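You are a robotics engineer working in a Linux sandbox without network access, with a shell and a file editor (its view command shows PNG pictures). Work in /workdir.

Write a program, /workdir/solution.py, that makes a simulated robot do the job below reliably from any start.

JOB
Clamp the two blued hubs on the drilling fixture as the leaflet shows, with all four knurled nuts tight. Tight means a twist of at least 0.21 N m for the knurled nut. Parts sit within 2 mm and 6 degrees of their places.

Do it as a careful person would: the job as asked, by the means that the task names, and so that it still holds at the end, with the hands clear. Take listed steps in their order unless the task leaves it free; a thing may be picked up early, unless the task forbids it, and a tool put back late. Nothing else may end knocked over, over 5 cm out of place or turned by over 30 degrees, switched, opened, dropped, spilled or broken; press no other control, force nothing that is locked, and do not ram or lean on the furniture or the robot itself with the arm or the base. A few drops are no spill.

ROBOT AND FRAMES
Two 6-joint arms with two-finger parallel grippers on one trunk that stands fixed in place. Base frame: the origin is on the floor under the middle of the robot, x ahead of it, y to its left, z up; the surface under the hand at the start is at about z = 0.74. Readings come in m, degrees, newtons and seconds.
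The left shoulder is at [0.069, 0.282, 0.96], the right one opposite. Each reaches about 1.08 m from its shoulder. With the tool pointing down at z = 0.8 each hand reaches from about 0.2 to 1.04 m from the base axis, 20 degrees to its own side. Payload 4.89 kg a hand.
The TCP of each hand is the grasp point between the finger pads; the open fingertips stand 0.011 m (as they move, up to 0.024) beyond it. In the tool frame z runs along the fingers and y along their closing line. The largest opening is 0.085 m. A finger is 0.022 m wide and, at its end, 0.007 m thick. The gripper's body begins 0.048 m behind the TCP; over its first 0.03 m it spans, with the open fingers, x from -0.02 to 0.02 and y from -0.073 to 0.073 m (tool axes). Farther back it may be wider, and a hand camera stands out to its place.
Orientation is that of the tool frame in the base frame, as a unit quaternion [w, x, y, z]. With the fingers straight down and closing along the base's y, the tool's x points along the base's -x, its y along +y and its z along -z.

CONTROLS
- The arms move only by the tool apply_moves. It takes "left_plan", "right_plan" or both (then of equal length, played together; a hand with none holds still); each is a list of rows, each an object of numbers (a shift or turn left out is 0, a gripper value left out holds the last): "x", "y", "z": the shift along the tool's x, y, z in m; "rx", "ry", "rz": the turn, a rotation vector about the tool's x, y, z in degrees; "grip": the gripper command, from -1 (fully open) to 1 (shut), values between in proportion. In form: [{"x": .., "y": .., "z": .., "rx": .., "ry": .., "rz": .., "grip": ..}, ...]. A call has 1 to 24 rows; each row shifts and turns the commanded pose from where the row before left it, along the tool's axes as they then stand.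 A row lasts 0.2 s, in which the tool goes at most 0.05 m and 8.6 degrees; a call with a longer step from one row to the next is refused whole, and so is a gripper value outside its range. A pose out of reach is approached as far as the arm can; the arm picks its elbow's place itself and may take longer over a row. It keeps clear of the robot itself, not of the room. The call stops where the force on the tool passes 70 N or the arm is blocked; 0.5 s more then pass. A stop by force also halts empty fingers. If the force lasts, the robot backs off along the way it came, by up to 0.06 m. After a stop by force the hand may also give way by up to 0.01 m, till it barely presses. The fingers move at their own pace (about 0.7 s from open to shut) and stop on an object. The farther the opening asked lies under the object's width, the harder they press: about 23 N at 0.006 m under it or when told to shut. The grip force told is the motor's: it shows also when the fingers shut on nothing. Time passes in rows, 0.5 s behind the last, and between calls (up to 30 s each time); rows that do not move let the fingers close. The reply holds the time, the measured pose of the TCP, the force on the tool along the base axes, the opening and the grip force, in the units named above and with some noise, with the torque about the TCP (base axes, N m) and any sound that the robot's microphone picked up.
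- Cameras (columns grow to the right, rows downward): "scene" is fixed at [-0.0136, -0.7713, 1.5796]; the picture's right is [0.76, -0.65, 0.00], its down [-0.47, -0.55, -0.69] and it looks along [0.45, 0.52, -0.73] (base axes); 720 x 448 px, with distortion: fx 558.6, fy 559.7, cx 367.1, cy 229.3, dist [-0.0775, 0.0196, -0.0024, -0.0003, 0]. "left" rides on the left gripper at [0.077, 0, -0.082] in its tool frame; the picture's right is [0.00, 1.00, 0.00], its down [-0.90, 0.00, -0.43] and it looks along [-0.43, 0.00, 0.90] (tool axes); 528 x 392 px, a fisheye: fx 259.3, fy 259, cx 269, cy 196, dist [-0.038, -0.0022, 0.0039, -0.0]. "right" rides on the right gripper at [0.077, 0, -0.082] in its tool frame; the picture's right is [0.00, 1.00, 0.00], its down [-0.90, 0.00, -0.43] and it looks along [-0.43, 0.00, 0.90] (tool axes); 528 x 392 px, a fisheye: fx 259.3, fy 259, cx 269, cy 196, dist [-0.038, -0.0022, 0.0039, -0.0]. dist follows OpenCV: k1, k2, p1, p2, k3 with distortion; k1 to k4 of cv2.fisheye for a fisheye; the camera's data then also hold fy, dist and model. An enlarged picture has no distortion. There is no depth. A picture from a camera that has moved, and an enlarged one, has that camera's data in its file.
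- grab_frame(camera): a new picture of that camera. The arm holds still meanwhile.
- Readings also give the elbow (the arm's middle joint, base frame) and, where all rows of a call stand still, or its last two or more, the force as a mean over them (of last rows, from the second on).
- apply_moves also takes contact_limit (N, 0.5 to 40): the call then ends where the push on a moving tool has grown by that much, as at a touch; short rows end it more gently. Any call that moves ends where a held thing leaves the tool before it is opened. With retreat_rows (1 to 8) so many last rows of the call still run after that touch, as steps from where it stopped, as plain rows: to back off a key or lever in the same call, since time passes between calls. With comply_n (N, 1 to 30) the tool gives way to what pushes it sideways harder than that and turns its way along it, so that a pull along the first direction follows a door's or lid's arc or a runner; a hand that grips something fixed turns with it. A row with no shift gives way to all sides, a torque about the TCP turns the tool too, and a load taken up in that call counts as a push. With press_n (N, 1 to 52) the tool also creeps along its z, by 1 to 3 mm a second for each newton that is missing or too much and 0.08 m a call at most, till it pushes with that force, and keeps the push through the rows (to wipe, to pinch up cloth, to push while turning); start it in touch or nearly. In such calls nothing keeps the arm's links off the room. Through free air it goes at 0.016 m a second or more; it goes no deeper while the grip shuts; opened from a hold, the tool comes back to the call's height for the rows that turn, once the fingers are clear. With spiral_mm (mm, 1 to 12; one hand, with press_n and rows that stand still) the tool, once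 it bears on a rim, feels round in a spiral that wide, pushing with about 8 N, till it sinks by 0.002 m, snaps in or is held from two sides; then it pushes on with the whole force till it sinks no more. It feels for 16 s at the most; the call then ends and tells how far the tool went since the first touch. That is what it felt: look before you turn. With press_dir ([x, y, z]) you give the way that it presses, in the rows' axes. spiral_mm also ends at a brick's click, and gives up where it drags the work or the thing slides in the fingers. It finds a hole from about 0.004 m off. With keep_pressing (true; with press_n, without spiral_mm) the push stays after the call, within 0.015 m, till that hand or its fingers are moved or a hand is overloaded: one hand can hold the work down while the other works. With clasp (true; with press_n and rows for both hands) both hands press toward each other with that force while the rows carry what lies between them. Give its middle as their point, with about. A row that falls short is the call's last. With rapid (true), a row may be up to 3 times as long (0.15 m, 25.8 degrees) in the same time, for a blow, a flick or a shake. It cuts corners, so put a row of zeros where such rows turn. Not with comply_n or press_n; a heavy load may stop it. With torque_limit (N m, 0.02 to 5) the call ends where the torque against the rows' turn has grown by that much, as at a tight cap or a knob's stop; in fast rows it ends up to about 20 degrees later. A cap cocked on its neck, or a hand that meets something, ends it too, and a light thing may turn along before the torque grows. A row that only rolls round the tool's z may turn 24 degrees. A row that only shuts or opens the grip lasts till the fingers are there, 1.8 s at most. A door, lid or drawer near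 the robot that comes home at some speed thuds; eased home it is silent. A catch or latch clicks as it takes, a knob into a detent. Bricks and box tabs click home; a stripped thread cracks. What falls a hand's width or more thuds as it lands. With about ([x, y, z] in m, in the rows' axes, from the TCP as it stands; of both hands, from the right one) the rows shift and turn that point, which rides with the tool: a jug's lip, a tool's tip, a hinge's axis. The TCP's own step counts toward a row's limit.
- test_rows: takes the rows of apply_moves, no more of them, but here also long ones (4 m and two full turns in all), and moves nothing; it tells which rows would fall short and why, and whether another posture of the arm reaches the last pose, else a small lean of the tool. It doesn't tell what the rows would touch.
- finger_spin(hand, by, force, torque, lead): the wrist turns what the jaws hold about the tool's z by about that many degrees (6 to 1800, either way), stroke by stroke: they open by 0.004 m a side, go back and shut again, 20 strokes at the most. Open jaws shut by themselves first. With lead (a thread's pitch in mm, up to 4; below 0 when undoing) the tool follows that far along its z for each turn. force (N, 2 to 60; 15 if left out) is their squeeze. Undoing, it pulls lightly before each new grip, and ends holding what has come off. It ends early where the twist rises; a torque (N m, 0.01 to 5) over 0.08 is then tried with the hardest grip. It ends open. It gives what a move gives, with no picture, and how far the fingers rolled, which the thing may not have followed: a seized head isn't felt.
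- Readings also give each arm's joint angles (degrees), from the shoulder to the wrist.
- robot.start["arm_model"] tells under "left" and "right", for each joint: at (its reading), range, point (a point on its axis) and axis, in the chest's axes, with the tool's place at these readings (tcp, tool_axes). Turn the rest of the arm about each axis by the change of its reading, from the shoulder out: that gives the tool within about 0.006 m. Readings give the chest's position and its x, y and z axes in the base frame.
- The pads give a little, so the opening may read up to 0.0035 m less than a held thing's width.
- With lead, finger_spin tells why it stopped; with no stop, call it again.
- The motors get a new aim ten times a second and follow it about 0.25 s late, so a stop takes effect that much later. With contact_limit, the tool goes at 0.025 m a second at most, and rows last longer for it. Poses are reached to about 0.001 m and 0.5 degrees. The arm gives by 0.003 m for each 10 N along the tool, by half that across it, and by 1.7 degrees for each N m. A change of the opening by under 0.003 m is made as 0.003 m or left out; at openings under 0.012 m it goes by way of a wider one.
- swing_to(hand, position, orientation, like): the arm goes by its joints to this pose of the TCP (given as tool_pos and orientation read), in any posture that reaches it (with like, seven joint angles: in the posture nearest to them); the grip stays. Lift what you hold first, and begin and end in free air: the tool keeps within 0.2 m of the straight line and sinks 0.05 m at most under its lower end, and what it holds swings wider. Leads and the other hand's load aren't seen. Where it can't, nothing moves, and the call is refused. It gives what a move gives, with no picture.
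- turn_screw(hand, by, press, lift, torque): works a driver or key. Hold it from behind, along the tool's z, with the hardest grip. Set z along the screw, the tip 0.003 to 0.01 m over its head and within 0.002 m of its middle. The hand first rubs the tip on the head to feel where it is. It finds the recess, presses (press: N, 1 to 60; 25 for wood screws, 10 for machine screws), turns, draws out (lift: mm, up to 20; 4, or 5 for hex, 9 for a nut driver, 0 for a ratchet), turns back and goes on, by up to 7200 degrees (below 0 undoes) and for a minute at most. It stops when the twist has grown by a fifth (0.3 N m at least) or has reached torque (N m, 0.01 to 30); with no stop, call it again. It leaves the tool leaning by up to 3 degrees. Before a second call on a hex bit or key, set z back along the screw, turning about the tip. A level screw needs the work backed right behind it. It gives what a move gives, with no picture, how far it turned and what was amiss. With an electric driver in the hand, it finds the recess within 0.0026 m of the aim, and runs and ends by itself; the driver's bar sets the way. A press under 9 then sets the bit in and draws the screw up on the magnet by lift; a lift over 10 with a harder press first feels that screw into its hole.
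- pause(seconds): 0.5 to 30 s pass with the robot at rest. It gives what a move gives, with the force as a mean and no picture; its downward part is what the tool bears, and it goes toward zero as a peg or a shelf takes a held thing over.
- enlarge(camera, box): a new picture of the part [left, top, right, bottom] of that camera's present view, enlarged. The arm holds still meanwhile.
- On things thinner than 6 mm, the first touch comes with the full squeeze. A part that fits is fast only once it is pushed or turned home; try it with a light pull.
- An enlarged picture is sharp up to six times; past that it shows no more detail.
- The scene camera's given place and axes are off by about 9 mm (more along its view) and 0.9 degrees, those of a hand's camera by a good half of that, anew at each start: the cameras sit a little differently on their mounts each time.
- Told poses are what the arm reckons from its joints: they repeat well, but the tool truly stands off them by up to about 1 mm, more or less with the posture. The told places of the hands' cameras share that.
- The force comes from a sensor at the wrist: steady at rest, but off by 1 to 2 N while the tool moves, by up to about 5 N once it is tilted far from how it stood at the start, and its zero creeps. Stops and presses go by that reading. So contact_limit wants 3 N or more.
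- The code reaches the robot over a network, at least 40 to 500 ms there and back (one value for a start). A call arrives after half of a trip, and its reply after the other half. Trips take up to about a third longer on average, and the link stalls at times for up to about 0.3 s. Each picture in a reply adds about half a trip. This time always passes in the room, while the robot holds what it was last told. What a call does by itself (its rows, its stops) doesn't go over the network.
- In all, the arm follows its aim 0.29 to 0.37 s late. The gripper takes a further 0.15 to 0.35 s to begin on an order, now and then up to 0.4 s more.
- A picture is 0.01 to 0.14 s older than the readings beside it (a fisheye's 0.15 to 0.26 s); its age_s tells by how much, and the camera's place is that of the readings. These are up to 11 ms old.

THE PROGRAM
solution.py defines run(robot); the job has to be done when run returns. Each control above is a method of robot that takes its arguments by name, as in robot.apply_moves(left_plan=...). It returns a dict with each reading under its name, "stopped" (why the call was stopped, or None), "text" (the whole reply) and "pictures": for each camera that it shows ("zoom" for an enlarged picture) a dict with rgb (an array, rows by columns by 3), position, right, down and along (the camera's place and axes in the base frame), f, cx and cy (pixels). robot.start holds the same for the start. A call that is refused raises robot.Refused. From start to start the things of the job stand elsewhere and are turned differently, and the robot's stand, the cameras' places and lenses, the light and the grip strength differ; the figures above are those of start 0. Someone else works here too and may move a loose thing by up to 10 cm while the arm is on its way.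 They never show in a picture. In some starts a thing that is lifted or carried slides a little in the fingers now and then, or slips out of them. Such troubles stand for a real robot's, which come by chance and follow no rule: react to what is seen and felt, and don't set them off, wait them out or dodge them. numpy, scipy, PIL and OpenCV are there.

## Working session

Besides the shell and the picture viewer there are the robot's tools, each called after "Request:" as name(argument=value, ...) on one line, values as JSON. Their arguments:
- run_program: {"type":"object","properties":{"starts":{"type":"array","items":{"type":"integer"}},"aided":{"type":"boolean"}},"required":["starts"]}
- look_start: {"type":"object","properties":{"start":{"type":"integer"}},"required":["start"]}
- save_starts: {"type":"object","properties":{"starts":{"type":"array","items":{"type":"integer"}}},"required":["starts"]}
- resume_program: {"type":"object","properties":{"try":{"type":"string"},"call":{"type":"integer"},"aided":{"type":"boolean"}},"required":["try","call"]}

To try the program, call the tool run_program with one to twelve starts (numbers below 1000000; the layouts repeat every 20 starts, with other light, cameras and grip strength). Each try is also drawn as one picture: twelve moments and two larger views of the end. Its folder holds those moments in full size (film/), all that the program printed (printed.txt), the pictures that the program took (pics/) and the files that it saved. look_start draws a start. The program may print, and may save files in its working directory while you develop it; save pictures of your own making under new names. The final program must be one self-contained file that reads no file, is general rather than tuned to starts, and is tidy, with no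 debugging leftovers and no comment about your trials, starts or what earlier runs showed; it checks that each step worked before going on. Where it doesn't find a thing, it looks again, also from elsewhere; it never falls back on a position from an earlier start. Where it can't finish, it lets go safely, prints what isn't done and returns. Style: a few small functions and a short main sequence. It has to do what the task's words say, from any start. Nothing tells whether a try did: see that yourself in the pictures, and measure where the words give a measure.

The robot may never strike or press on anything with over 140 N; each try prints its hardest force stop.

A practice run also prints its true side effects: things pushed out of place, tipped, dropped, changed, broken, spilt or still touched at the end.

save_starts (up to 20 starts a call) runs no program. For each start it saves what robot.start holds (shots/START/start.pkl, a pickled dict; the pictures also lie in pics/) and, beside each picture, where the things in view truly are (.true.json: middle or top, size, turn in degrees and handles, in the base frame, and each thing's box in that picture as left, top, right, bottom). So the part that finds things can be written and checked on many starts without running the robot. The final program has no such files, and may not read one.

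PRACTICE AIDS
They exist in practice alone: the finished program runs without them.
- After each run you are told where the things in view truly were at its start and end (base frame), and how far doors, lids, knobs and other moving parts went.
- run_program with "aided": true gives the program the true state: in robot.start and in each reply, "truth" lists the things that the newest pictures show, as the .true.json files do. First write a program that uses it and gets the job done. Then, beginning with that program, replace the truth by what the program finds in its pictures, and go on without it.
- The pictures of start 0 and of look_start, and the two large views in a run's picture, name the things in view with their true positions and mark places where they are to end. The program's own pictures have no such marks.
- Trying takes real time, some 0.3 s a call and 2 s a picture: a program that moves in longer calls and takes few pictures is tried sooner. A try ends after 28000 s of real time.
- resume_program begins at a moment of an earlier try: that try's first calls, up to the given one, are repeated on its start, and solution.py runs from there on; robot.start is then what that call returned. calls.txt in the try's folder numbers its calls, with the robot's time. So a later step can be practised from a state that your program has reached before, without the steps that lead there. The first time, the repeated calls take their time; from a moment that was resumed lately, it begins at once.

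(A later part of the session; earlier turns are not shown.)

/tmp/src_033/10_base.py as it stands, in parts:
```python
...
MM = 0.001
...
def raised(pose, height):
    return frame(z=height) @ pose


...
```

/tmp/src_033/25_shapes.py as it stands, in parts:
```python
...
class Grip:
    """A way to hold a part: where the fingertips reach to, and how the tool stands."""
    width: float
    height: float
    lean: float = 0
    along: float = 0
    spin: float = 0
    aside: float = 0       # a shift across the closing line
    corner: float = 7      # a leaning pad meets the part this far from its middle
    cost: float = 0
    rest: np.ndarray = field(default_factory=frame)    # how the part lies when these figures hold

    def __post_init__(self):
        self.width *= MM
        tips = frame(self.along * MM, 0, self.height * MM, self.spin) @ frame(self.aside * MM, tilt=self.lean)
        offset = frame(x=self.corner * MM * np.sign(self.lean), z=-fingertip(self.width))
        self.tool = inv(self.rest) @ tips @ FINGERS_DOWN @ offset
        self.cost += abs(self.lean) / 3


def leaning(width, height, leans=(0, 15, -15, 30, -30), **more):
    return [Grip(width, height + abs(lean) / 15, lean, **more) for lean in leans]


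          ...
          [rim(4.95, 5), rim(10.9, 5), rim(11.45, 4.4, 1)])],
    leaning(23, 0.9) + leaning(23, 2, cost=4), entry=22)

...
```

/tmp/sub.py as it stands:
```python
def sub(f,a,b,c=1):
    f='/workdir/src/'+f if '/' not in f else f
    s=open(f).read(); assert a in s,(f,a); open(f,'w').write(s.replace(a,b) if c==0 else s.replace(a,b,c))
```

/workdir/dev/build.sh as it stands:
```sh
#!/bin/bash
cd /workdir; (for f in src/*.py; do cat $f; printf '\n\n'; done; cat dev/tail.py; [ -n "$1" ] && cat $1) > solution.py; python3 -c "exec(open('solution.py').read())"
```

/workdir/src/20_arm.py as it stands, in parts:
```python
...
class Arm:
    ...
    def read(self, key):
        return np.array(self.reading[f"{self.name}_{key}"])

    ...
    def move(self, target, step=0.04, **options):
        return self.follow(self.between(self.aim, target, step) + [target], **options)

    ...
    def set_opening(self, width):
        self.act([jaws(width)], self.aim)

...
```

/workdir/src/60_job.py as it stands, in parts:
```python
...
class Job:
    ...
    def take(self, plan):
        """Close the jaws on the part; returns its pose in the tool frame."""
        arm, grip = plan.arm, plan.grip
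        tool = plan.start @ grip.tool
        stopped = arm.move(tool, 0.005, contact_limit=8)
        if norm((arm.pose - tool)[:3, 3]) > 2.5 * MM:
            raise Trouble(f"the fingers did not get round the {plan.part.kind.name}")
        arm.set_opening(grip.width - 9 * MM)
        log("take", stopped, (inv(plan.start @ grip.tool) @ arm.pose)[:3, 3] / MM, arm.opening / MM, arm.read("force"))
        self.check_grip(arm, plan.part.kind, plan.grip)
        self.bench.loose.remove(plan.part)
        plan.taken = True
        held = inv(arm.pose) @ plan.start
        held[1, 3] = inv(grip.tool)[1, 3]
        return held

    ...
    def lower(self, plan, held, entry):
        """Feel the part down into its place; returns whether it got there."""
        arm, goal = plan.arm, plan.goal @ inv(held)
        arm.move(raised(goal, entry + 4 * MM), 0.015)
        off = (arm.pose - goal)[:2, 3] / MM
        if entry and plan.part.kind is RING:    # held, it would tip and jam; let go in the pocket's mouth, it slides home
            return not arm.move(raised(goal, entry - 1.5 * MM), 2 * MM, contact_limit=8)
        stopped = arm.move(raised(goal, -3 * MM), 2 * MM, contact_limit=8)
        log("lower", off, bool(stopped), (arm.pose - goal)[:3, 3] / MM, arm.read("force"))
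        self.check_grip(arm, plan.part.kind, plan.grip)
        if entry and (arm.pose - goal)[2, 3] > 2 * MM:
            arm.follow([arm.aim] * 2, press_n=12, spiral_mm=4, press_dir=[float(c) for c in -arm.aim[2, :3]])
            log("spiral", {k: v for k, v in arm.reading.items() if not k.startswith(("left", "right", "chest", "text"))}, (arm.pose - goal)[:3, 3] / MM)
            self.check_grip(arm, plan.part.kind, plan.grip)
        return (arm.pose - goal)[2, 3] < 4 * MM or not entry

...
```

```bash
cd /workdir && for d in runs/02[0-9]* runs/03[13]*; do awk -v d=$(basename $d) '/ plan /{p=$0; sub(/.*\] [0-9.]+ /,"",p); k=$4; split($0,b,"]"); split(b[2],c," "); w=c[2]; l=c[3]} / take /{ if(w+0==76||w+0==50) {sub(/.*take /,""); gsub(/[\[\]]/,""); print d,w,l,$0}}' $d/log.txt 2>/dev/null; done | cut -c1-110 | tail -30; sed -n '/#2[5-9] plan nest/,/#43/p' runs/033_start131/log.txt | grep -v fit | cut -c1-140; grep " pull " runs/033_start122/log.txt | cut -c1-360 | sed -e 's/\.0//g'
```

```text
029_start2 76.00 55 None -0.3 -0.3 -0.1 76.00 0.7 0.0 -0.9
029_start2 76.00 0 None 0.2 -0.5 0.1 76.00 -0.2 -0.6 0.4
029_start2 76.00 0 None -0.3 0.2 -0.2 76.00 0.3 0.5 0.4
029_start2 76.00 0 None 0.4 -0.4 0.3 76.00 -0.3 0.3 0.0
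029_start2 76.00 0 None -0.3 0.1 -0.5 76.00 -0.2 0.3 -0.2
029_start2 76.00 0 None 1.0 -0.0 -0.2 75.50 0.1 -0.3 0.6
029_start2 76.00 -35 None 0.1 0.3 0.1 76.00 0.7 2.1 0.7
029_start2 76.00 -35 None 0.1 0.1 0.3 76.00 0.4 1.9 0.6
029_start2 76.00 55 None -0.2 -0.4 -0.3 76.00 1.5 0.3 2.0
029_start3 50.00 0 None 0.3 -0.0 -0.5 50.00 0.0 -0.1 0.5
029_start3 50.00 0 None 0.4 -0.5 -0.7 50.00 -0.3 0.0 0.9
029_start3 50.00 0 None 0.1 -0.3 -0.2 50.00 -0.9 0.2 1.0
031_start115 76.00 0 None -0.8 0.0 0.0 76.00 -0.2 0.2 0.6
033_start120 76.00 0 None 0.9 -0.4 0.1 76.10 -0.4 -0.1 0.1
119 #27 plan nest ring left [0.575 0.448] 3.46 58.00 0 0 [0.695 0.066] True
126 #29 look [0.1 0.3] [0.1 0.3] -0.00 0.87
126 #29 take None [-0.6 0.2 0.6] 58.00 [-0.2 0.6 0.4]
143 #31 confirm [-0.3 0.1] 0.93
143 #31 plan nest ring left [0.933 0.330] 9.14 58.00 -15 0 [0.695 -0.064] True
150 #33 look [0.3 -0.1] [0.3 -0.1] -0.00 0.86
150 #33 take None [-0.1 -0.6 0.2] 58.00 [-0.7 -0.8 1.4]
170 #35 confirm [3.3 -2.6] 0.61
170 #35 TROUBLE the nest ring does not sit in its place
186 #38 confirm [0.7 -2.6] 0.92
186 #38 confirm [4.1 -2.9] 0.84
186 #38 confirm [3.3 -0.2] 0.84
190 #39   around ('heel post', [572.0, 6.0, 765.0], 0.92) ('nest ring', [701.0, -67.0, 756.0], 0.91)
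206 #42 hunt [701.4 -67.2 756.0] ([699.3, -67.1, 768.0], 0.79, 0, 0)
206 #42 plan nest ring left [0.699 -0.067] 11.03 58.00 0 0 [0.695 -0.064] True
215 #44 look [0.7 2.5] [0.7 2.5] 0.00 0.45
215 #44 take None [0.0 -1.1 -0.0] 57.20 [-1.6 -1.5 0.5]
228 #46 confirm [-0.1 -0.1] 0.92
228 #46 plan hub right [0.663 -0.234] 2.67 32.00 0 0 [0.695 -0.064] True
241 #48 look [0.1 0.1] [0.1 0.1] -0.00 0.94
241 #48 take None [-0.5 -0.6 0.2] 31.70 [1.3 -0.6 1.0]
249 #49 lower [-0.2 -0.1] True [0.2 0.2 -0.1] [0.5 -0.6 -4.5]
258 #50 confirm [0.1 -0.0] 0.92
258 #50 plan hub right [0.837 -0.326] 2.73 32.00 0 0 [0.695 0.066] True
264 #52 look [-0.0 -0.2] [-0.0 -0.2] 0.00 0.93
264 #52 take None [-0.1 0.2 -0.3] 32.00 [0.7 -0.9 1.8]
276 #53 lower [0.0 -0.3] False [0.1 -0.5 -0.0] [1.3 0.3 -1.3]
286 #54 confirm [0.1 -0.5] 0.92
286 #54 plan heel post right [0.572 0.006] 6.77 18.00 0 0 [0.608 0.066] True
292 #56 look [0.5 0.1] [0.5 0.1] -0.00 0.88
292 #56 take None [-0.2 0.6 0.3] 17.60 [1.7 0.0 0.5]
298 #57 lower [0.2 0.6] False [0.3 0.8 -0.2] [-1.2 -1.2 6.7]
307 #58 confirm [0.1 0.0] 0.96
307 #58 plan heel post left [0.705 0.145] 7.22 18.00 0 0 [0.782 0.066] True
321 #60 look [-0.4 0.3] [-0.4 0.3] 0.00 0.86
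321 #60 take None [0.1 0.1 -0.3] 18.00 [0.0 -0.3 0.6]
329 #61 lower [0.5 0.3] False [0.3 0.1 0.1] [-1.4 0.6 5.7]
337 #62 confirm [0.2 0.3] 0.90
337 #62 plan heel post left [0.677 0.199] 2.54 18.00 0 0 [0.608 -0.064] True
343 #64 look [-0.0 -0.1] [-0.0 -0.1] 0.00 0.83
343 #64 take None [0.6 0.6 0.1] 18.00 [0.2 -0.2 0.1]
353 #65 lower [0.3 -0.4] False [0.4 -0.5 0.0] [-1.2 1.3 6.4]
361 #66 confirm [-0.1 -0.3] 0.92
361 #66 plan heel post left [0.800 0.448] 8.29 18.00 -15 0 [0.782 -0.064] True
369 #68 look [0.1 0.1] [0.1 0.1] 0.00 0.83
369 #68 take None [0.4 0.7 -0.0] 17.60 [0.4 0.0 1.0]
381 #69 lower [-0.2 -0.4] False [-0.0 -0.1 0.0] [-0.6 1.0 5.0]
389 #70 confirm [0.1 -0.2] 0.76
389 #70 plan strap right [0.642 -0.411] 2.32 25.00 0 -4 [0.637 -0.064] True
402 #72 look [0.4 -0.3] [0.4 -0.3] -0.37 0.75
402 #72 take None [0.4 0.2 -0.5] 24.80 [1.0 0.0 0.8]
411 #73 lower [-0.4 0.0] True [-0.1 0.2 -0.1] [1.5 0.6 1.3]
421 #74 confirm [-0.8 0.3] 0.89
421 #74 plan strap right [0.527 -0.174] 2.69 25.00 0 -4 [0.637 0.066] True
427 #76 look [0.3 0.4] [0.3 0.4] -0.05 0.77
427 #76 take None [0.5 -0.3 -0.1] 24.80 [1.2 0.3 1.0]
437 #77 lower [-0.2 0.2] False [0.1 -0.1 0.1] [-0.6 -0.8 6.7]
447 #78 confirm [-0.0 -0.2] 0.90
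447 #78 plan strap right [0.805 -0.174] 2.95 25.00 0 -4 [0.753 -0.064] True
454 #80 look [-0.1 0.1] [-0.1 0.1] -0.21 0.86
454 #80 take None [-0.6 -0.1 -0.1] 24.80 [1.4 0.2 1.2]
462 #81 lower [-0.3 -0.1] True [0.1 0.1 0.2] [1.1 -0.3 1.4]
472 #82 confirm [0.1 0.3] 0.84
472 #82 plan strap right [0.569 -0.270] 5.44 25.00 0 -4 [0.753 0.066] True
481 #84 look [-0.2 -0.1] [-0.2 -0.1] 0.06 0.78
481 #84 take None [0.2 -0.0 0.2] 24.80 [0.3 0.8 0.8]
491 #85 lower [-0.3 0.5] True [-0.4 0.5 1.1] [0.1 0.7 2.0]
501 #86 confirm [0.7 0.1] 0.86
501 #86 plan washer left [0.742 0.375] 8.62 23.00 0 0 [0.753 0.066] True
516 #88 look [-0.1 0.4] [-0.1 0.4] -0.00 0.86
516 #88 take None [0.4 0.1 -0.2] 21.20 [0.3 0.4 0.3]
527 #89 lower [0.3 0.2] False [0.5 0.2 0.3] [-1.0 1.0 4.3]
536 #90 confirm [0.4 0.2] 0.93
536 #90 plan washer left [0.743 0.226] 8.22 23.00 0 0 [0.637 0.066] True
543 #92 look [0.1 0.3] [0.1 0.3] -0.00 0.82
543 #92 take None [-0.2 -0.4 0.5] 21.20 [0.2 0.0 0.2]
552 #93 lower [-1.4 -0.1] False [0.7 -0.8 0.1] [-1.1 0.6 6.9]
561 #94 confirm [0.5 -0.8] 0.95
561 #94 plan washer left [0.742 0.275] 8.70 23.00 0 0 [0.753 -0.064] True
568 #96 look [-0.2 0.2] [-0.2 0.2] -0.00 0.82
568 #96 take None [0.3 -0.2 -0.5] 21.20 [-0.1 0.2 0.4]
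579 #97 lower [0.5 -0.2] False [-0.2 0.1 0.1] [-0.6 0.4 5.5]
587 #98 confirm [-0.1 0.5] 0.89
587 #98 plan washer left [0.743 0.326] 9.02 23.00 0 0 [0.637 -0.064] True
595 #100 look [-0.5 0.1] [-0.5 0.1] -0.00 0.84
595 #100 take None [-0.4 -0.6 0.1] 21.20 [0.2 0.1 0.5]
606 #101 lower [-0.5 -0.4] False [-0.2 -0.5 0.1] [-0.9 0.8 5.8]
614 #102 confirm [-0.4 -0.1] 0.94
614 #102 plan knurled nut left [0.678 0.303] 2.29 30.00 0 0 [0.637 0.066] True
622 #104 look [0.2 0.4] [0.2 0.4] 0.00 0.77
622 #104 take None [0.1 -0.3 0.1] 29.20 [0.2 0.0 0.1]
631 #105 lower [0.1 0.8] False [0.3 -0.5 -0.1] [-1.4 0.5 6.8]
638 #106 confirm [0.2 -0.0] 0.68
638 #106 rundown 6 112.45 stopped in row 16 (left hand): the torque grew by the amount asked; the commanded pose is 
638 #106 plan knurled nut left [0.511 0.081] 2.72 30.00 0 0 [0.637 -0.064] True
716 #108 look [0.7 -0.5] [0.7 -0.5] -0.00 0.78
716 #108 take None [0.7 0.1 0.4] 28.80 [0.4 -0.6 0.4]
724 #109 lower [0.1 0.3] False [0.3 -0.3 0.3] [1.4 -1.2 5.5]
731 #110 confirm [0.2 -0.3] 0.69
731 #110 rundown 6 113.51 stopped in row 16 (left hand): the torque grew by the amount asked; the commanded pose is 
731 #110 plan knurled nut left [0.538 -0.062] 3.47 30.00 0 0 [0.753 -0.064] True
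808 #112 look [0.6 -0.2] [0.6 -0.2] -0.00 0.76
808 #112 take None [-0.1 -0.1 -0.1] 28.80 [0.8 0.0 0.2]
816 #113 lower [0.3 -0.0] False [0.3 -0.5 0.1] [-1.6 -1.8 5.5]
824 #114 confirm [-0.1 0.0] 0.67
824 #114 rundown 6 122.81 stopped in row 16 (left hand): the torque grew by the amount asked; the commanded pose is 
824 #114 plan knurled nut left [0.923 0.403] 7.01 30.00 0 0 [0.753 0.066] True
902 #116 look [0.5 -0.1] [0.5 -0.1] -0.00 0.76
902 #116 take None [-0.7 0.1 0.1] 29.20 [0.3 -0.5 0.6]
914 #117 lower [-0.2 -0.4] False [0.1 -0.3 -0.0] [2.1 -1.2 5.8]
921 #118 confirm [0.1 -0.1] 0.66
921 #118 rundown 6 110.44 stopped in row 16 (left hand): the torque grew by the amount asked; the commanded pose is 
921 #118 pull [22.2 26.2] 41.80
1014 #119 confirm [0.1 -0.0] 0.86
1014 #119 pull [14.5 31.5] 41.70
1034 #120 confirm [-0.1 0.0] 0.80
1034 #120 pull [16.0 23.0 22.0 16.0 20.0 25.0] 39.00
1058 #121 confirm [0.1 -0.2] 0.73
1058 #121 pull [23.5 26.5] 42.50
1076 #122 confirm [-0.3 -0.0] 0.79
1076 #122 real 1602.01 cpu 39.48 MB 352.66 (-1, -1) (-1, -1)
863 #104 pull [5 10 7 7 8 9 2 -1 -4 5 8 8 13 11 13 12 14 9 14 13 16 12 16 15 11 12 10 6 5 4 -2 -2 3 12 16 21 22 22 23 16 19 17 16 14 13 12 10 10 7 8 7 4 -0 7 13 17 14 23 19] 21.50
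863 #104 pull [16.5 21.5 20.5 17.5 17.5 16.5 13.5 14.5 10.5 11.5 4.5 4.5 1.5 -1.5 -3.5 10.5 15.5 21.5 20.5 18.5 24.5] 20.90
1105 #105 pull [7 11 9 6 7 -0 -0 -2 3 11 17 15 20 17 17 19 14 15 13 17 17 16 14 15 11 9 9 9 4 1 -0 -2 -3 7 12 17 24] 19.80
1178 #106 pull [14 11 16 14 19 10 12 10 8 5 5 -1 2 8 15 17 21 23 23 21 22 21 21 21 17 17 17 15 15 11 9 11 8 2 1 7 13 20 22 24] 22.20
1256 #107 pull [10.5 7.5 9.5 7.5 5.5 3.5 0.5 1.5 -2.5 1.5 4.5 11.5 11.5 13.5 11.5 12.5 11.5 10.5 10.5 16.5 12.5 10.5 13.5 13.5 8.5 9.5 2.5 7.5 8.5 5.5 0.5 -0.5 -4.5 -3.5 8.5 12.5 12.5 16.5 15.5 17.5 11.5 -4.5 11.5 5.5 15.5 14.5 16.5 11.5 12.5 6.5 7.5 6.5 -1.5 1.5 -1.5 -3.5 8.5 9.5 10.5] 18.20
1256 #107 pull [14.8 19.8 19.8 20.8 18.8 16.8 12.8 11.8 14.8 13.8 18.8 14.8 14.8 8.8 8.8 6.8 5.8 3.8 -1.2 -0.2 9.8 12.8 14.8 18.8 16.8 16.8 19.8 16.8 17.8 16.8 15.8 15.8 14.8 13.8 10.8 12.8 9.8 9.8 5.8 7.8 3.8 -3.2 -0.2 11.8 15.8 25.8] 18.70
```

```bash
cd /workdir && cat > /tmp/e7.py <<'EOF'
exec(open('/tmp/sub.py').read())
sub('25_shapes.py','leaning(23, 0.9) + leaning(23, 2, cost=4)','leaning(23, 2, sink=4)')
sub('25_shapes.py','''    cost: float = 0
    rest:''','''    sink: float = 0        # how much deeper the fingers feel their way, where nothing is under them
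    cost: float = 0
    rest:''')
sub('25_shapes.py','''        self.width *= MM
''','''        self.width, self.sink = self.width * MM, self.sink * MM
''')
sub('60_job.py','''        arm.set_opening(grip.width - 9 * MM)
''','''        if grip.sink:
            arm.move(raised(tool, -grip.sink), MM, contact_limit=4)
        arm.set_opening(grip.width - 9 * MM)
''')
sub('60_job.py','''        arm, goal = plan.arm, plan.goal @ inv(held)
''','''        arm, goal = plan.arm, raised(plan.goal @ inv(held), plan.grip.sink)
''')
EOF
python3 /tmp/e7.py; cat /tmp/drop.py
```

```text
_seat = Job.seat
DROPS = {}
def drop_point(job, where, rng):
    if where == 'plate':
        return carry(job.plate, [rng.uniform(-.1, .1), rng.uniform(-.12, .12), 0])
    if where == 'edge':
        d = rng.uniform(0.0, 0.035)
        return carry(job.plate, [[-.11 - d, rng.uniform(-.12, .12), 0], [rng.uniform(-.1, .1), .135 + d, 0], [rng.uniform(-.1, .1), -.135 - d, 0]][rng.integers(3)])
    if where == 'block':
        return carry(job.bench.furniture[BLOCK].pose, [rng.uniform(-.04, .04), rng.uniform(-.09, .09), 0])
    return job.bench.free_spots()[rng.integers(4)]
def seat(self, plan, held, entry):
    todo = DROPS.get(plan.part.kind, [])
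    if not (entry and todo and not getattr(self, 'just', False)):
        self.just = self.just and not entry if hasattr(self, 'just') else False
        return _seat(self, plan, held, entry)
    where, tilt, extra = todo.pop(0); arm = plan.arm; self.just = True
    for _ in range(30):
        p = drop_point(self, where, RNG)
        tool = frame(yaw=heading(arm.aim) + RNG.uniform(-60, 60), tilt=tilt) @ FINGERS_DOWN
        tool[:3, 3] = p - (tool @ held)[:3, 3]
        load = np.vstack([hand_points(0.085), carry(held, plan.part.kind.points)])
        d = np.r_[unit(RNG.normal(size=2)), 0] * 0.02
        path = skim(self.bench, [frame(*d * k) @ tool for k in range(-3, 5)], load)
        path = [raised(q, extra) for q in path]
        if all(strain(arm, q) < 10 for q in path): break
    arm.travel(path[0])
    rows = arm.rows(path[1:]); rows[1].update(jaws(plan.grip.width + 0.03))
    arm.act(rows, path[-1])
    log('DROP', plan.part.kind.name, where, p / MM, (path[3] @ held)[2, 3] / MM)
    raise Trouble('dropped')
Job.seat = seat
def _run(robot):
    global RNG
    RNG = np.random.default_rng(int(abs(robot.start['right_tool_pos'][0] + robot.start['left_tool_pos'][1]) * 1e4) + SEED)
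    job = Job(robot); job.run_down = lambda nut: None
    job.explore()
    for kind, x, height in STEPS:
        if kind in SKIP: continue
        places = job.places(kind, x, height)
        if kind in FREE:
            places = [Part(kind, frame(*s)) for s in job.bench.free_spots()[4:4 + len(places)]]
        try: job.install(kind, places)
        except Trouble as t: log('TROUBLE FAILED', t); print('failed', t)
    job.withdraw()
```

```bash
cd /workdir && (cat /tmp/drop.py; echo "SEED=5; SKIP=(RING,HUB,POST,STRAP,NUT); FREE=(WASHER,); DROPS.update({WASHER:[('block',0,0),('block',0,0.01),('plate',0,0),('mat',20,0.02)]})") > /tmp/drop2.py && dev/build.sh /tmp/drop2.py
```

```text
(no output)
```

Request:
run_program(starts=[128,117,123])

```text
start 128: the program ran to its end; ended at 977 s after 418 calls; force stops 0; side effects: none; picture: runs/035_start128/film.png
truly, at the start (base frame, m): nest ring middle [0.676, 0.07, 0.756], turned 75.0 degrees; blued hub middle [0.831, -0.27, 0.776], turned -172.0 degrees; nest ring middle [0.686, 0.174, 0.756], turned -32.0 degrees; blued hub middle [0.637, -0.49, 0.776], turned -164.0 degrees; heel post middle [0.823, 0.416, 0.765], turned 78.0 degrees; strap clamp middle [0.924, -0.355, 0.746], turned 116.0 degrees; thick washer middle [0.803, 0.275, 0.768], turned -80.0 degrees; heel post middle [0.766, 0.342, 0.765], turned -162.0 degrees; strap clamp middle [0.818, -0.435, 0.746], turned 176.0 degrees; thick washer middle [0.812, 0.226, 0.768], turned -80.0 degrees; heel post middle [0.987, 0.124, 0.765], turned -8.0 degrees; strap clamp middle [0.796, -0.52, 0.746], turned 99.0 degrees; thick washer middle [0.821, 0.177, 0.768], turned -80.0 degrees; heel post middle [0.699, 0.345, 0.765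], turned -135.0 degrees; strap clamp middle [0.648, -0.384, 0.746], turned -149.0 degrees; thick washer middle [0.829, 0.127, 0.768], turned -80.0 degrees
truly, at the end (base frame, m): nest ring middle [0.676, 0.07, 0.756], turned 75.0 degrees; blued hub middle [0.831, -0.27, 0.776], turned -172.0 degrees; nest ring middle [0.686, 0.174, 0.756], turned -32.0 degrees; blued hub middle [0.637, -0.49, 0.776], turned -164.0 degrees; heel post middle [0.823, 0.416, 0.765], turned 78.0 degrees; strap clamp middle [0.924, -0.355, 0.746], turned 116.0 degrees; thick washer middle [0.599, 0.021, 0.742], turned 173.0 degrees; heel post middle [0.766, 0.342, 0.765], turned -162.0 degrees; strap clamp middle [0.818, -0.435, 0.746], turned 176.0 degrees; thick washer middle [0.599, 0.12, 0.742], turned -82.0 degrees; heel post middle [0.987, 0.124, 0.765], turned -8.0 degrees; strap clamp middle [0.796, -0.52, 0.746], turned 99.0 degrees; thick washer middle [0.741, -0.4, 0.742], turned -39.0 degrees; heel post middle [0.699, 0.345, 0.765], turned -135.0 degrees; strap clamp middle [0.648, -0.384, 0.746], turned -149.0 degrees; thick washer middle [0.959, 0.202, 0.742], turned -82.0 degrees
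failed there is no way to take a washer

start 117: the program ran to its end; ended at 638 s after 283 calls; force stops 0; side effects: none; picture: runs/035_start117/film.png
truly, at the start (base frame, m): nest ring middle [0.378, 0.215, 0.756], turned 153.0 degrees; blued hub middle [0.644, -0.453, 0.776], turned -80.0 degrees; nest ring middle [0.43, 0.385, 0.756], turned -69.0 degrees; blued hub middle [0.355, -0.554, 0.776], turned 81.0 degrees; heel post middle [0.559, 0.28, 0.765], turned -51.0 degrees; strap clamp middle [0.342, -0.231, 0.746], turned -7.0 degrees; thick washer middle [0.561, 0.216, 0.768], turned -84.0 degrees; heel post middle [0.387, 0.283, 0.765], turned 74.0 degrees; strap clamp middle [0.609, -0.29, 0.746], turned -104.0 degrees; thick washer middle [0.567, 0.166, 0.768], turned -84.0 degrees; heel post middle [0.328, -0.036, 0.765], turned 135.0 degrees; strap clamp middle [0.511, -0.287, 0.746], turned -170.0 degrees; thick washer middle [0.572, 0.117, 0.768], turned -84.0 degrees; heel post middle [0.632, -0.216, 0.765], turned -139.0 degrees; strap clamp middle [0.509, -0.461, 0.746], turned -41.0 degrees; thick washer middle [0.578, 0.067, 0.768], turned -84.0 degrees
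truly, at the end (base frame, m): nest ring middle [0.378, 0.215, 0.756], turned 153.0 degrees; blued hub middle [0.644, -0.453, 0.776], turned -80.0 degrees; nest ring middle [0.43, 0.385, 0.756], turned -69.0 degrees; blued hub middle [0.355, -0.554, 0.776], turned 81.0 degrees; heel post middle [0.559, 0.28, 0.765], turned -51.0 degrees; strap clamp middle [0.342, -0.231, 0.746], turned -7.0 degrees; thick washer middle [0.606, 0.109, 0.76], turned -171.0 degrees; heel post middle [0.387, 0.283, 0.765], turned 74.0 degrees; strap clamp middle [0.609, -0.29, 0.746], turned -104.0 degrees; thick washer middle [0.701, 0.121, 0.742], turned -77.0 degrees; heel post middle [0.328, -0.036, 0.765], turned 135.0 degrees; strap clamp middle [0.511, -0.287, 0.746], turned -170.0 degrees; thick washer middle [0.701, -0.339, 0.742], turned 162.0 degrees; heel post middle [0.632, -0.216, 0.765], turned -139.0 degrees; strap clamp middle [0.509, -0.461, 0.746], turned -41.0 degrees; thick washer middle [0.46, -0.399, 0.742], turned -99.0 degrees
failed there is no way to take a washer

start 123: the program ran to its end; ended at 362 s after 157 calls; force stops 0; side effects: none; picture: runs/035_start123/film.png
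truly, at the start (base frame, m): nest ring middle [0.319, 0.172, 0.756], turned 86.0 degrees; blued hub middle [0.402, -0.28, 0.776], turned 10.0 degrees; nest ring middle [0.289, 0.02, 0.756], turned -92.0 degrees; blued hub middle [0.515, -0.366, 0.776], turned 157.0 degrees; heel post middle [0.355, 0.104, 0.765], turned 95.0 degrees; strap clamp middle [0.61, -0.016, 0.746], turned -169.0 degrees; thick washer middle [0.492, 0.275, 0.768], turned -90.0 degrees; heel post middle [0.468, 0.068, 0.765], turned 93.0 degrees; strap clamp middle [0.293, -0.105, 0.746], turned -38.0 degrees; thick washer middle [0.492, 0.225, 0.768], turned -90.0 degrees; heel post middle [0.588, 0.22, 0.765], turned -21.0 degrees; strap clamp middle [0.583, -0.231, 0.746], turned -49.0 degrees; thick washer middle [0.492, 0.175, 0.768], turned -90.0 degrees; heel post middle [0.376, 0.197, 0.765], turned -173.0 degrees; strap clamp middle [0.528, -0.474, 0.746], turned -74.0 degrees; thick washer middle [0.492, 0.125, 0.768], turned -90.0 degrees
truly, at the end (base frame, m): nest ring middle [0.319, 0.172, 0.756], turned 86.0 degrees; blued hub middle [0.402, -0.28, 0.776], turned 10.0 degrees; nest ring middle [0.289, 0.02, 0.756], turned -92.0 degrees; blued hub middle [0.515, -0.366, 0.776], turned 157.0 degrees; heel post middle [0.355, 0.104, 0.765], turned 95.0 degrees; strap clamp middle [0.61, -0.016, 0.746], turned -169.0 degrees; thick washer middle [0.419, -0.38, 0.742], turned -156.0 degrees; heel post middle [0.468, 0.068, 0.765], turned 93.0 degrees; strap clamp middle [0.293, -0.105, 0.746], turned -38.0 degrees; thick washer middle [0.739, -0.282, 0.742], turned -90.0 degrees; heel post middle [0.588, 0.22, 0.765], turned -21.0 degrees; strap clamp middle [0.583,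 -0.231, 0.746], turned -49.0 degrees; thick washer middle [0.493, 0.175, 0.768], turned -91.0 degrees; heel post middle [0.376, 0.197, 0.765], turned -173.0 degrees; strap clamp middle [0.528, -0.474, 0.746], turned -74.0 degrees; thick washer middle [0.508, 0.289, 0.76], turned -68.0 degrees
failed there is no way to take a washer
```

```bash
cd /workdir; for d in runs/035*; do echo == $d; grep -E "plan|take|DROP|TROUBLE|hunt" $d/log.txt | cut -d' ' -f2- | sed -e 's/plan washer/P/' -e 's/ 23.00//' -e 's/take None/T/' -e 's/TROUBLE the washer/!/' | grep -v "TROUBLE dropped" | cut -c1-84 | tr '\n' ';' | cut -c1-3300; echo; done
```

```text
== runs/035_start117
#24 P left [0.560 0.215] 3.67 0 0 [0.700 0.120] True;#26 T [-0.3 -0.1 4.0] 21.80 [-0.5 -0.1 0.9];#26 DROP washer block [586.3 143.0 740.0] 782.65;#30 hunt [596.4 222.6 740.0];#33 hunt [560.5 214.9 740.0];#36 hunt [709.7 304.9 740.0];#39 hunt [553.2 355.8 740.0];#42 hunt [456.4 222.6 740.0];#45 hunt [553.2 89.5 740.0] ([604.3, 107.9, 759.5], 0.9, 0, 0);#45 P left [0.566 0.165] 3.58 0 0 [0.700 0.120] True;#47 T [-0.1 -0.2 4.9] 21.80 [0.8 0.8 0.8];#49 P right [0.577 0.065] 7.38 0 0 [0.700 -0.340] True;#51 T [0.0 -0.4 3.8] 21.80 [0.2 -0.2 -0.1];#51 DROP washer block [633.3 86.0 740.0] 812.62;#55 hunt [708.5 112.9 740.0];#58 hunt [577.4 66.5 740.0] ([604.4, 77.3, 760.5], 0.91, 0, 0);#58 P right [0.571 0.116] 8.12 0 0 [0.700 -0.340] True;#60 T [0.4 -0.5 4.6] 21.80 [-0.1 0.0 0.3];#62 P left [0.605 0.077] 19.43 -15 0 [0.460 -0.400] True;#64 T [0.5 -0.4 1.6] 21.10 [-0.1 -0.4 -0.6];#64 DROP washer plate [518.1 -50.1 740.0] 845.72;#68 hunt [440.9 -35.6 740.0];#71 hunt [605.0 77.3 740.0];#74 hunt [554.1 46.7 740.0];#77 hunt [397.6 97.6 740.0];#80 hunt [300.9 -35.6 740.0];#83 hunt [397.6 -168.7 740.0];#86 hunt [554.1 -117.9 740.0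] ([538.2, -51.7, 767.5], 0.97, 0, 0);#86 P right [0.538 -0.052] 20.53 15 0 [0.460 -0.400] True;#88 T [-1.3 0.7 2.5] 22.60 [-1.8 0.3 3.1];#90 TROUBLE FAILED there is no way to take a washer;

== runs/035_start123
#24 P right [0.493 0.125] 7.93 0 0 [0.740 -0.280] True;#26 T [-0.0 -0.1 4.2] 22.10 [-0.3 0.7 0.3];#26 DROP washer block [522.7 275.1 740.0] 797.65;#30 hunt [593.1 238.1 740.0];#33 hunt [493.4 125.7 740.0] ([492.4, 175.1, 769.9], 0.89, 0, 2);#33 P right [0.493 0.225] 8.96 0 0 [0.740 -0.280] True;#35 T [0.2 -0.1 3.5] 22.70 [0.1 0.6 0.3];#37 P right [0.492 0.275] 8.95 0 0 [0.620 -0.380] True;#39 T [0.4 0.4 3.3] 22.70 [-0.4 0.3 0.4];#39 DROP washer block [497.4 243.2 740.0] 787.63;#43 hunt [466.0 316.3 740.0] ([495.4, 248.3, 760.5], 0.96, 0, 0);#43 P left [0.495 0.248] 18.44 -15 0 [0.420 -0.380] True;#45 T [1.0 -0.1 2.1] 22.70 [-0.7 -0.7 5.7];#47 TROUBLE FAILED there is no way to take a washer;

== runs/035_start128
#24 P left [0.804 0.275] 3.62 0 0 [0.600 0.120] True;#26 T [0.3 -0.5 3.9] 21.20 [0.1 0.1 0.8];#26 DROP washer block [818.9 273.7 740.0] 782.67;#30 hunt [863.6 206.6 740.0] ([806.2, 292.1, 760.5], 0.9, 0, 0);#30 P left [0.812 0.225] 3.56 0 0 [0.600 0.120] True;#32 T [-0.2 0.0 3.5] 21.20 [0.9 -0.7 0.6];#34 P left [0.822 0.175] 12.19 -15 0 [0.960 0.200] True;#36 T [1.1 0.1 3.8] 22.80 [0.0 -0.4 -0.7];#36 DROP washer block [867.9 241.4 740.0] 785.66;#40 hunt [858.6 159.2 740.0];#43 hunt [821.4 175.2 740.0] ([869.7, 258.4, 760.5], 0.95, 0, 0);#43 P left [0.830 0.127] 12.19 -15 0 [0.960 0.200] True;#45 T [0.6 -0.2 4.1] 21.20 [0.8 0.2 0.0];#47 P left [0.870 0.258] 11.18 0 0 [0.600 0.200] 0;#49 T [-0.1 0.1 2.4] 21.20 [-0.3 0.3 5.9];#50 P right [0.600 0.200] 7.35 0 0 [0.740 -0.400] True;#52 ! is not where it was;#53 P right [0.600 0.200] 20.95 0 0 [0.740 -0.400] True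;#55 ! is not where it was;#59 hunt [600.0 200.0 742.5];#62 hunt [601.1 199.8 740.0];#65 hunt [600.0 200.0 740.0];#68 hunt [714.4 282.1 740.0];#71 hunt [557.8 332.9 740.0];#74 hunt [461.1 199.8 740.0];#77 hunt [557.8 66.7 740.0];#80 hunt [714.4 117.5 740.0];#80 P right [0.600 0.200] 23.86 -15 0 [0.740 -0.400] True;#82 T [0.1 0.0 1.9] 22.80 [0.0 -1.1 4.7];#82 DROP washer plate [815.6 -126.5 740.0] 835.70;#86 hunt [893.0 -164.3 740.0];#89 hunt [600.0 200.0 740.0];#92 hunt [1006.3 -82.0 740.0];#95 hunt [849.7 -31.2 740.0] ([797.9, -117.4, 768.5], 0.97, 0, 0);#95 P right [0.798 -0.117] 22.66 15 0 [0.740 -0.400] True;#97 T [-0.5 0.2 2.7] 21.20 [-0.3 -0.4 3.4];#99 P left [0.807 0.292] 17.43 -15 0 [0.600 0.020] 0;#101 T [0.4 -0.3 2.3] 21.20 [1.4 -0.3 3.6];#102 P right [0.600 0.020] 11.88 -15 0 [0.960 -0.260] True;#104 ! is not where it was;#108 hunt [600.0 19.6 740.0];#111 hunt [600.0 20.0 740.0];#114 hunt [713.3 101.9 740.0];#117 hunt [556.7 152.7 740.0];#120 hunt [460.0 19.6 740.0];#123 hunt [556.7 -113.5 740.0];#126 hunt [713.3 -62.7 740.0];#130 hunt [598.8 120.4 742.5];#130 TROUBLE FAILED there is no way to take a washer;
```

```bash
cd /workdir; ls; wc -l src/*.py dev/*; cat dev/build.sh; cat dev/tail.py; cat dev/sum.sh
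```

```text
dev
pics
runs
shots
solution.py
src
start0
   84 src/10_base.py
  188 src/20_arm.py
  267 src/25_shapes.py
  210 src/30_view.py
  201 src/40_bench.py
   90 src/50_plan.py
   42 src/55_way.py
  394 src/60_job.py
   64 dev/base.py
    2 dev/build.sh
   96 dev/cal.pkl
   10 dev/data.py
   42 dev/lib.py
   10 dev/mont.py
    3 dev/sum.sh
   26 dev/tail.py
   29 dev/vis.py
 1758 total
#!/bin/bash
cd /workdir; (for f in src/*.py; do cat $f; printf '\n\n'; done; cat dev/tail.py; [ -n "$1" ] && cat $1) > solution.py; python3 -c "exec(open('solution.py').read())"


import resource, pickle, sys, time, traceback
SHOTS, LOG = [], []
_clock = [0.0]
def log(*a):
    def f(v):
        if isinstance(v, np.ndarray) and v.ndim: return '[' + ' '.join(f'{x:.3f}' if abs(v).max() < 1.2 and a[0] == 'plan' else f'{x:.1f}' for x in v.ravel()) + ']'
        if isinstance(v, (float, np.floating, np.ndarray)): return f'{float(v):.2f}'
        return str(v).replace('\n', ' | ')
    with open('log.txt', 'a') as out: out.write(f'{_clock[0]:.0f} #{len(SHOTS)} ' + ' '.join(map(f, a)) + '\n')
_look = Arm.look
def _logged_look(arm, point, radius):
    v = _look(arm, point, radius); _clock[0] = arm.reading['time_s']
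    SHOTS.append(dict(rgb=v.rgb.astype(np.uint8), f=v.focal, cx=v.centre[0], cy=v.centre[1], position=v.told[:3, 3], right=v.told[:3, 0], down=v.told[:3, 1], along=v.told[:3, 2], tool=v.tool, opening=v.opening, mount=arm.mount.copy(), tag=sys._getframe(1).f_code.co_name, hand=arm.name, point=np.array(point)))
    return v
Arm.look = _logged_look
_run = run
def run(robot):
    t0 = time.time()
    try:
        _run(robot)
    except Exception:
        log(traceback.format_exc()[-900:]); print(traceback.format_exc()[-120:])
    log('real', time.time() - t0, 'cpu', time.process_time(), 'MB', resource.getrusage(0).ru_maxrss / 1000, resource.getrlimit(resource.RLIMIT_AS), resource.getrlimit(resource.RLIMIT_CPU))
    pickle.dump(SHOTS, open('shots.pkl', 'wb'))
#!/bin/bash
# brief log: troubles, spirals, pulls
for d in /workdir/runs/$1*; do echo "== $(basename $d) $(grep -c spiral $d/log.txt) spirals, rundown $(grep rundown $d/log.txt | awk '{printf "%s/%d ",$4,$5}') pulls $(grep pull $d/log.txt | sed -e 's/.*\[//' -e 's/\].*//' | awk '{printf "%d:%d ",NF,$NF}') $(tail -1 $d/log.txt | awk '{printf "t=%s real=%d MB=%d",$1,$4,$8}') $(grep explored $d/log.txt | cut -d' ' -f4-) $(tail -1 $d/printed.txt | cut -c1-90)"; grep -E -B${2:-0} 'TROUBLE|  at |Traceback|False$|no leaflet|hunt' $d/log.txt | grep -v '^--' | sed -e "s/{'stopped': 'stopped in row 2.*'the .* tool went since the first touch'://" -e "s/, 'pictures': {}}//" -e 's/; the commanded pose is now the measured one//' -e 's/the [a-z]* arm did not get to its place//' | cut -c1-${3:-170}; done
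```

```bash
cd /workdir; cat src/10_base.py src/20_arm.py
```

```text
"""Clamp the two hubs on the drilling fixture, in the order of the leaflet.

Lengths are in metres, angles in degrees and poses are 4x4 matrices in the base frame.
A part's own frame lies in the middle of its underside, with z up; a strap's x points to its nose.
"""
from contextlib import contextmanager, suppress
from dataclasses import dataclass, field, replace
from functools import cached_property, lru_cache
from itertools import product

import cv2
import numpy as np
from numpy.linalg import inv, norm
from scipy.ndimage import map_coordinates
from scipy.optimize import least_squares
from scipy.spatial.transform import Rotation

MM = 0.001
BENCH = 0.740
PLATE_HALF = np.array([110, 135]) * MM
PLATE_TOP = BENCH + 25 * MM


class Trouble(Exception):
    """A step did not work out."""


# ---------------------------------------------------------------- geometry

def frame(x=0.0, y=0.0, z=0.0, yaw=0.0, tilt=0.0):
    """A pose that is tilted about y and then turned about the vertical."""
    pose = np.eye(4)
    pose[:3, :3] = Rotation.from_euler("ZY", [yaw, tilt], degrees=True).as_matrix()
    pose[:3, 3] = x, y, z
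    return pose


def nudge(step):
    """The pose for a shift and a rotation vector (radians), given as six numbers."""
    pose = frame(*step[:3])
    pose[:3, :3] = Rotation.from_rotvec(step[3:6]).as_matrix()
    return pose


def raised(pose, height):
    return frame(z=height) @ pose


def at_height(pose, height):
    return raised(pose, height - pose[2, 3])


def spun(pose, angle):
    """The pose, turned about the vertical through its own origin."""
    return frame(*pose[:3, 3], angle) @ frame(*-pose[:3, 3]) @ pose


def carry(pose, points):
    return np.asarray(points) @ pose[:3, :3].T + pose[:3, 3]


def heading(pose):
    return np.degrees(np.arctan2(-pose[0, 1], pose[1, 1]))


def wrap(angle):
    return (angle + 180) % 360 - 180


def unit(vectors):
    return vectors / np.maximum(norm(vectors, axis=-1, keepdims=True), 1e-12)


def gap(pose, other):
    """Level distance between two poses."""
    return norm(pose[:2, 3] - other[:2, 3])


def fingertip(opening):
    """How far the fingertips stand beyond the TCP; they swing out as the jaws close."""
    return np.sqrt(0.0575 ** 2 - (opening / 2 - 0.0055) ** 2) - 0.033


FINGERS_DOWN = frame(tilt=180)


# ---------------------------------------------------------------- arms

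def jaws(width):
    """The row that sets the jaws to this opening."""
    return {"grip": float(np.clip(1 - 2 * width / 0.085, -1, 1))}


class Arm:
    """One arm with its gripper and its hand camera."""

    TRAVEL_HEIGHT = BENCH + 0.17

    def __init__(self, robot, name):
        self.robot, self.name, self.reading = robot, name, robot.start
        self.side = 1 if name == "left" else -1
        self.base = np.add(robot.start["arm_model"][name]["point"][0], robot.start["chest position"])
        self.mount = np.eye(4)    # true camera pose within the told one
        self.bias = np.eye(4)     # brings this arm's told poses in line with the other's
        self.aim = self.pose
        self.lens = robot.start["pictures"][name]
        self.camera = inv(self.pose) @ camera_pose(self.lens)
        self.fence = None         # pose of the leaflet; the hand crosses only in front of it
        self.other = None

    def read(self, key):
        return np.array(self.reading[f"{self.name}_{key}"])

    @property
    def pose(self):
        pose = frame(*self.read("tool_pos"))
        pose[:3, :3] = Rotation.from_quat(np.roll(self.read("orientation"), -1)).as_matrix()
        return self.bias @ pose

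    def posture(self, pose):
        """Distance from shoulder to wrist, and the wrist's roll, with the tool at this pose."""
        wrist = pose[:3, 3] - 0.242 * pose[:3, 2] - self.base
        swing = np.arctan2(wrist[1], wrist[0]) + self.side * np.arcsin(0.134 / max(norm(wrist[:2]), 0.135))
        across = np.array([-np.sin(swing), np.cos(swing), 0])
        ahead = unit(np.cross(pose[:3, 2], across))
        stretch = norm(wrist - 0.1 * ahead + self.side * 0.134 * across)
        return stretch, np.degrees(np.arctan2(ahead @ pose[:3, 1], -ahead @ pose[:3, 0]))

    def between(self, start, end, step=0.04, turn=8.0):
        """Poses from start to end, turning the way that the wrist allows and skirting the arm's base."""
        spin = wrap(heading(end) - heading(start))
        rolled = self.posture(start)[1] - self.posture(end)[1]
        spin += 360 * np.round((rolled - spin) / 360)
        lean = Rotation.from_matrix((inv(frame(yaw=spin) @ start) @ end)[:3, :3]).as_rotvec()
        shift = end[:3, 3] - start[:3, 3]
        radii = [min(norm(pose[:2, 3] - self.base[:2]), 0.4) for pose in (start, end)]

        def at(share):
            pose = frame(yaw=spin * share) @ start @ nudge(np.r_[0, 0, 0, lean * share])
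            pose[:3, 3] = start[:3, 3] + shift * share
            out = pose[:2, 3] - self.base[:2]
            pose[:2, 3] += unit(out) * max(0.0, np.interp(share, (0, 1), radii) - norm(out))
            return pose

        length = 30 * norm(np.diff([at(share)[:3, 3] for share in np.linspace(0, 1, 31)], axis=0), axis=1).max()
        count = int(max(length / step, (abs(spin) + np.degrees(norm(lean))) / turn)) + 1
        return [at(share) for share in np.arange(1, count + 1) / count]

    def behind(self, pose):
        """How far the pose lies behind the leaflet's front edge."""
        return 0.0 if self.fence is None else max(0.0, carry(inv(self.fence), pose[:3, 3])[0])

    def aloft(self, pose, height):
        """The poses that lead from this one up to the given height and out in front of the leaflet."""
        poses = [pose, raised(pose, max(0.0, height - pose[2, 3]))]
        if self.behind(pose) > 0 and poses[1][2, 3] < BENCH + 0.3:
            poses.append(frame(*-self.behind(pose) * self.fence[:3, 0]) @ poses[1])
        return poses

    def route(self, start, target, **pace):
        """Poses that lead up, across and down to the target."""
        height = max(self.TRAVEL_HEIGHT, min(start[2, 3], target[2, 3]))
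        corners = self.aloft(start, height) + self.aloft(target, height)[::-1]
        return [pose for a, b in zip(corners, corners[1:]) if not np.allclose(a, b, atol=1e-5)
                for pose in self.between(a, b, **pace)]

    def rows(self, poses):
        steps = [inv(a) @ b for a, b in zip([self.aim] + poses, poses)]
        numbers = [np.r_[s[:3, 3], Rotation.from_matrix(s[:3, :3]).as_rotvec(degrees=True)] for s in steps]
        return [dict(zip(("x", "y", "z", "rx", "ry", "rz"), map(float, row))) for row in numbers]

    def can_follow(self, poses):
        self.other.park()
        return "fall short" not in self.robot.test_rows(**{f"{self.name}_plan": self.rows(poses[:24])})["text"]

    def can_reach(self, *targets):
        return self.can_follow([pose for start, target in zip((self.aim,) + targets, targets)
                                for pose in self.route(start, target, step=0.3, turn=60)])

    def note(self, reading, aim=None):
        """Keep a reply, and draw the remembered aim toward the measured pose."""
        self.reading = reading
        pose = self.pose
        off = inv(pose) @ (pose if aim is None else aim)
        turn = Rotation.from_matrix(off[:3, :3]).as_rotvec()
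        on_track = norm(off[:3, 3]) < 1.2 * MM and norm(turn) < np.radians(0.7)
        self.aim = pose @ nudge(np.r_[off[:3, 3], turn] * (0.6 if on_track else 0.0))
        return reading["stopped"]

    def follow(self, poses, **options):
        """Run through the poses; returns why the arm stopped early, or None."""
        loaded = self.is_holding
        while poses:
            batch, poses = poses[:24], poses[24:]
            reading = self.robot.apply_moves(**{f"{self.name}_plan": self.rows(batch)}, **options)
            if self.note(reading, None if reading["stopped"] else batch[-1]):
                return reading["stopped"]
            if loaded and not self.is_holding:
                return "the part left the fingers"
            if norm(self.aim[:3, 3] - batch[-1][:3, 3]) > 8 * MM and "press_n" not in options:
                return "out of reach"
        return None

    def move(self, target, step=0.04, **options):
        return self.follow(self.between(self.aim, target, step) + [target], **options)

    def go_along(self, poses):
        stopped = self.follow(poses + poses[-1:])
        if stopped or norm(self.pose[:3, 3] - poses[-1][:3, 3]) > 5 * MM:
            raise Trouble(f"the {self.name} arm did not get to its place ({stopped or 'out of reach'})")

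    def travel(self, target):
        self.go_along(self.route(self.aim, target) or [target])

    def rise(self):
        return self.move(self.aloft(self.aim, self.TRAVEL_HEIGHT)[1])

    @property
    def opening(self):
        return float(self.read("grip_width"))

    @property
    def is_holding(self):
        return self.read("grip_force") > 8

    def act(self, rows, aim=None, **options):
        return self.note(self.robot.apply_moves(**{f"{self.name}_plan": rows}, **options), aim)

    def set_opening(self, width):
        self.act([jaws(width)], self.aim)

    def let_go(self, width):
        """Open the jaws; what they hold is first lowered until it rests on something."""
        if self.is_holding:
            self.move(at_height(self.aim, BENCH + 0.02), 5 * MM, contact_limit=8)
        self.set_opening(width)

    def roll(self, angle, first, **options):
        """Run the first rows, then roll the wrist as fast as it goes."""
        count = int(abs(angle) / 23.5) + 1
        return self.act(first + [{"rz": angle / count}] * count, **options)

    def twist_after(self, angle):
        """Roll the wrist a little; returns the torque about the vertical once it has come to rest."""
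        self.act([{"rz": angle}, {}, {}])
        return self.read("moment")[2]

    def park(self):
        rest = frame(0.36, 0.66 * self.side, BENCH + 0.38, 45 * self.side) @ FINGERS_DOWN
        if gap(self.aim, rest) > 0.02:
            self.travel(rest)

    def overhead(self, spot, height, yaw, lean=0.0):
        """A reachable tool pose that has the camera as nearly as may be at this height over the spot."""
        pose = frame(yaw=yaw, tilt=lean) @ FINGERS_DOWN
        pose[:3, 3] = np.r_[spot[:2], BENCH + height] - carry(pose, self.camera[:3, 3])
        while not 0.25 < self.posture(pose)[0] < 0.795:
            outward = unit(pose[:2, 3] - self.base[:2])
            pose[:2, 3] += outward * (0.01 if self.posture(pose)[0] < 0.5 else -0.01)
        return pose

    def look(self, point, radius):
        """An enlarged picture of the ball round this point."""
        local = carry(inv(self.pose @ self.camera @ self.mount), point)
        angle = np.arctan2(norm(local[:2]), local[2])
        middle = np.array([self.lens["cx"], self.lens["cy"]]) + self.lens["f"] * angle * unit(local[:2])
        size = np.array(self.lens["rgb"].shape[1::-1])
        half = np.clip(self.lens["f"] * np.arctan(radius / norm(local)), size[0] / 12, size[1] / 2)
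        middle = np.clip(middle, half, size - half)
        box = [int(edge) for edge in np.r_[middle - half, middle + half]]
        picture = self.robot.enlarge(camera=self.name, box=box)["pictures"]["zoom"]
        return View(picture, self.pose, self.opening, self.mount, self.bias)
```

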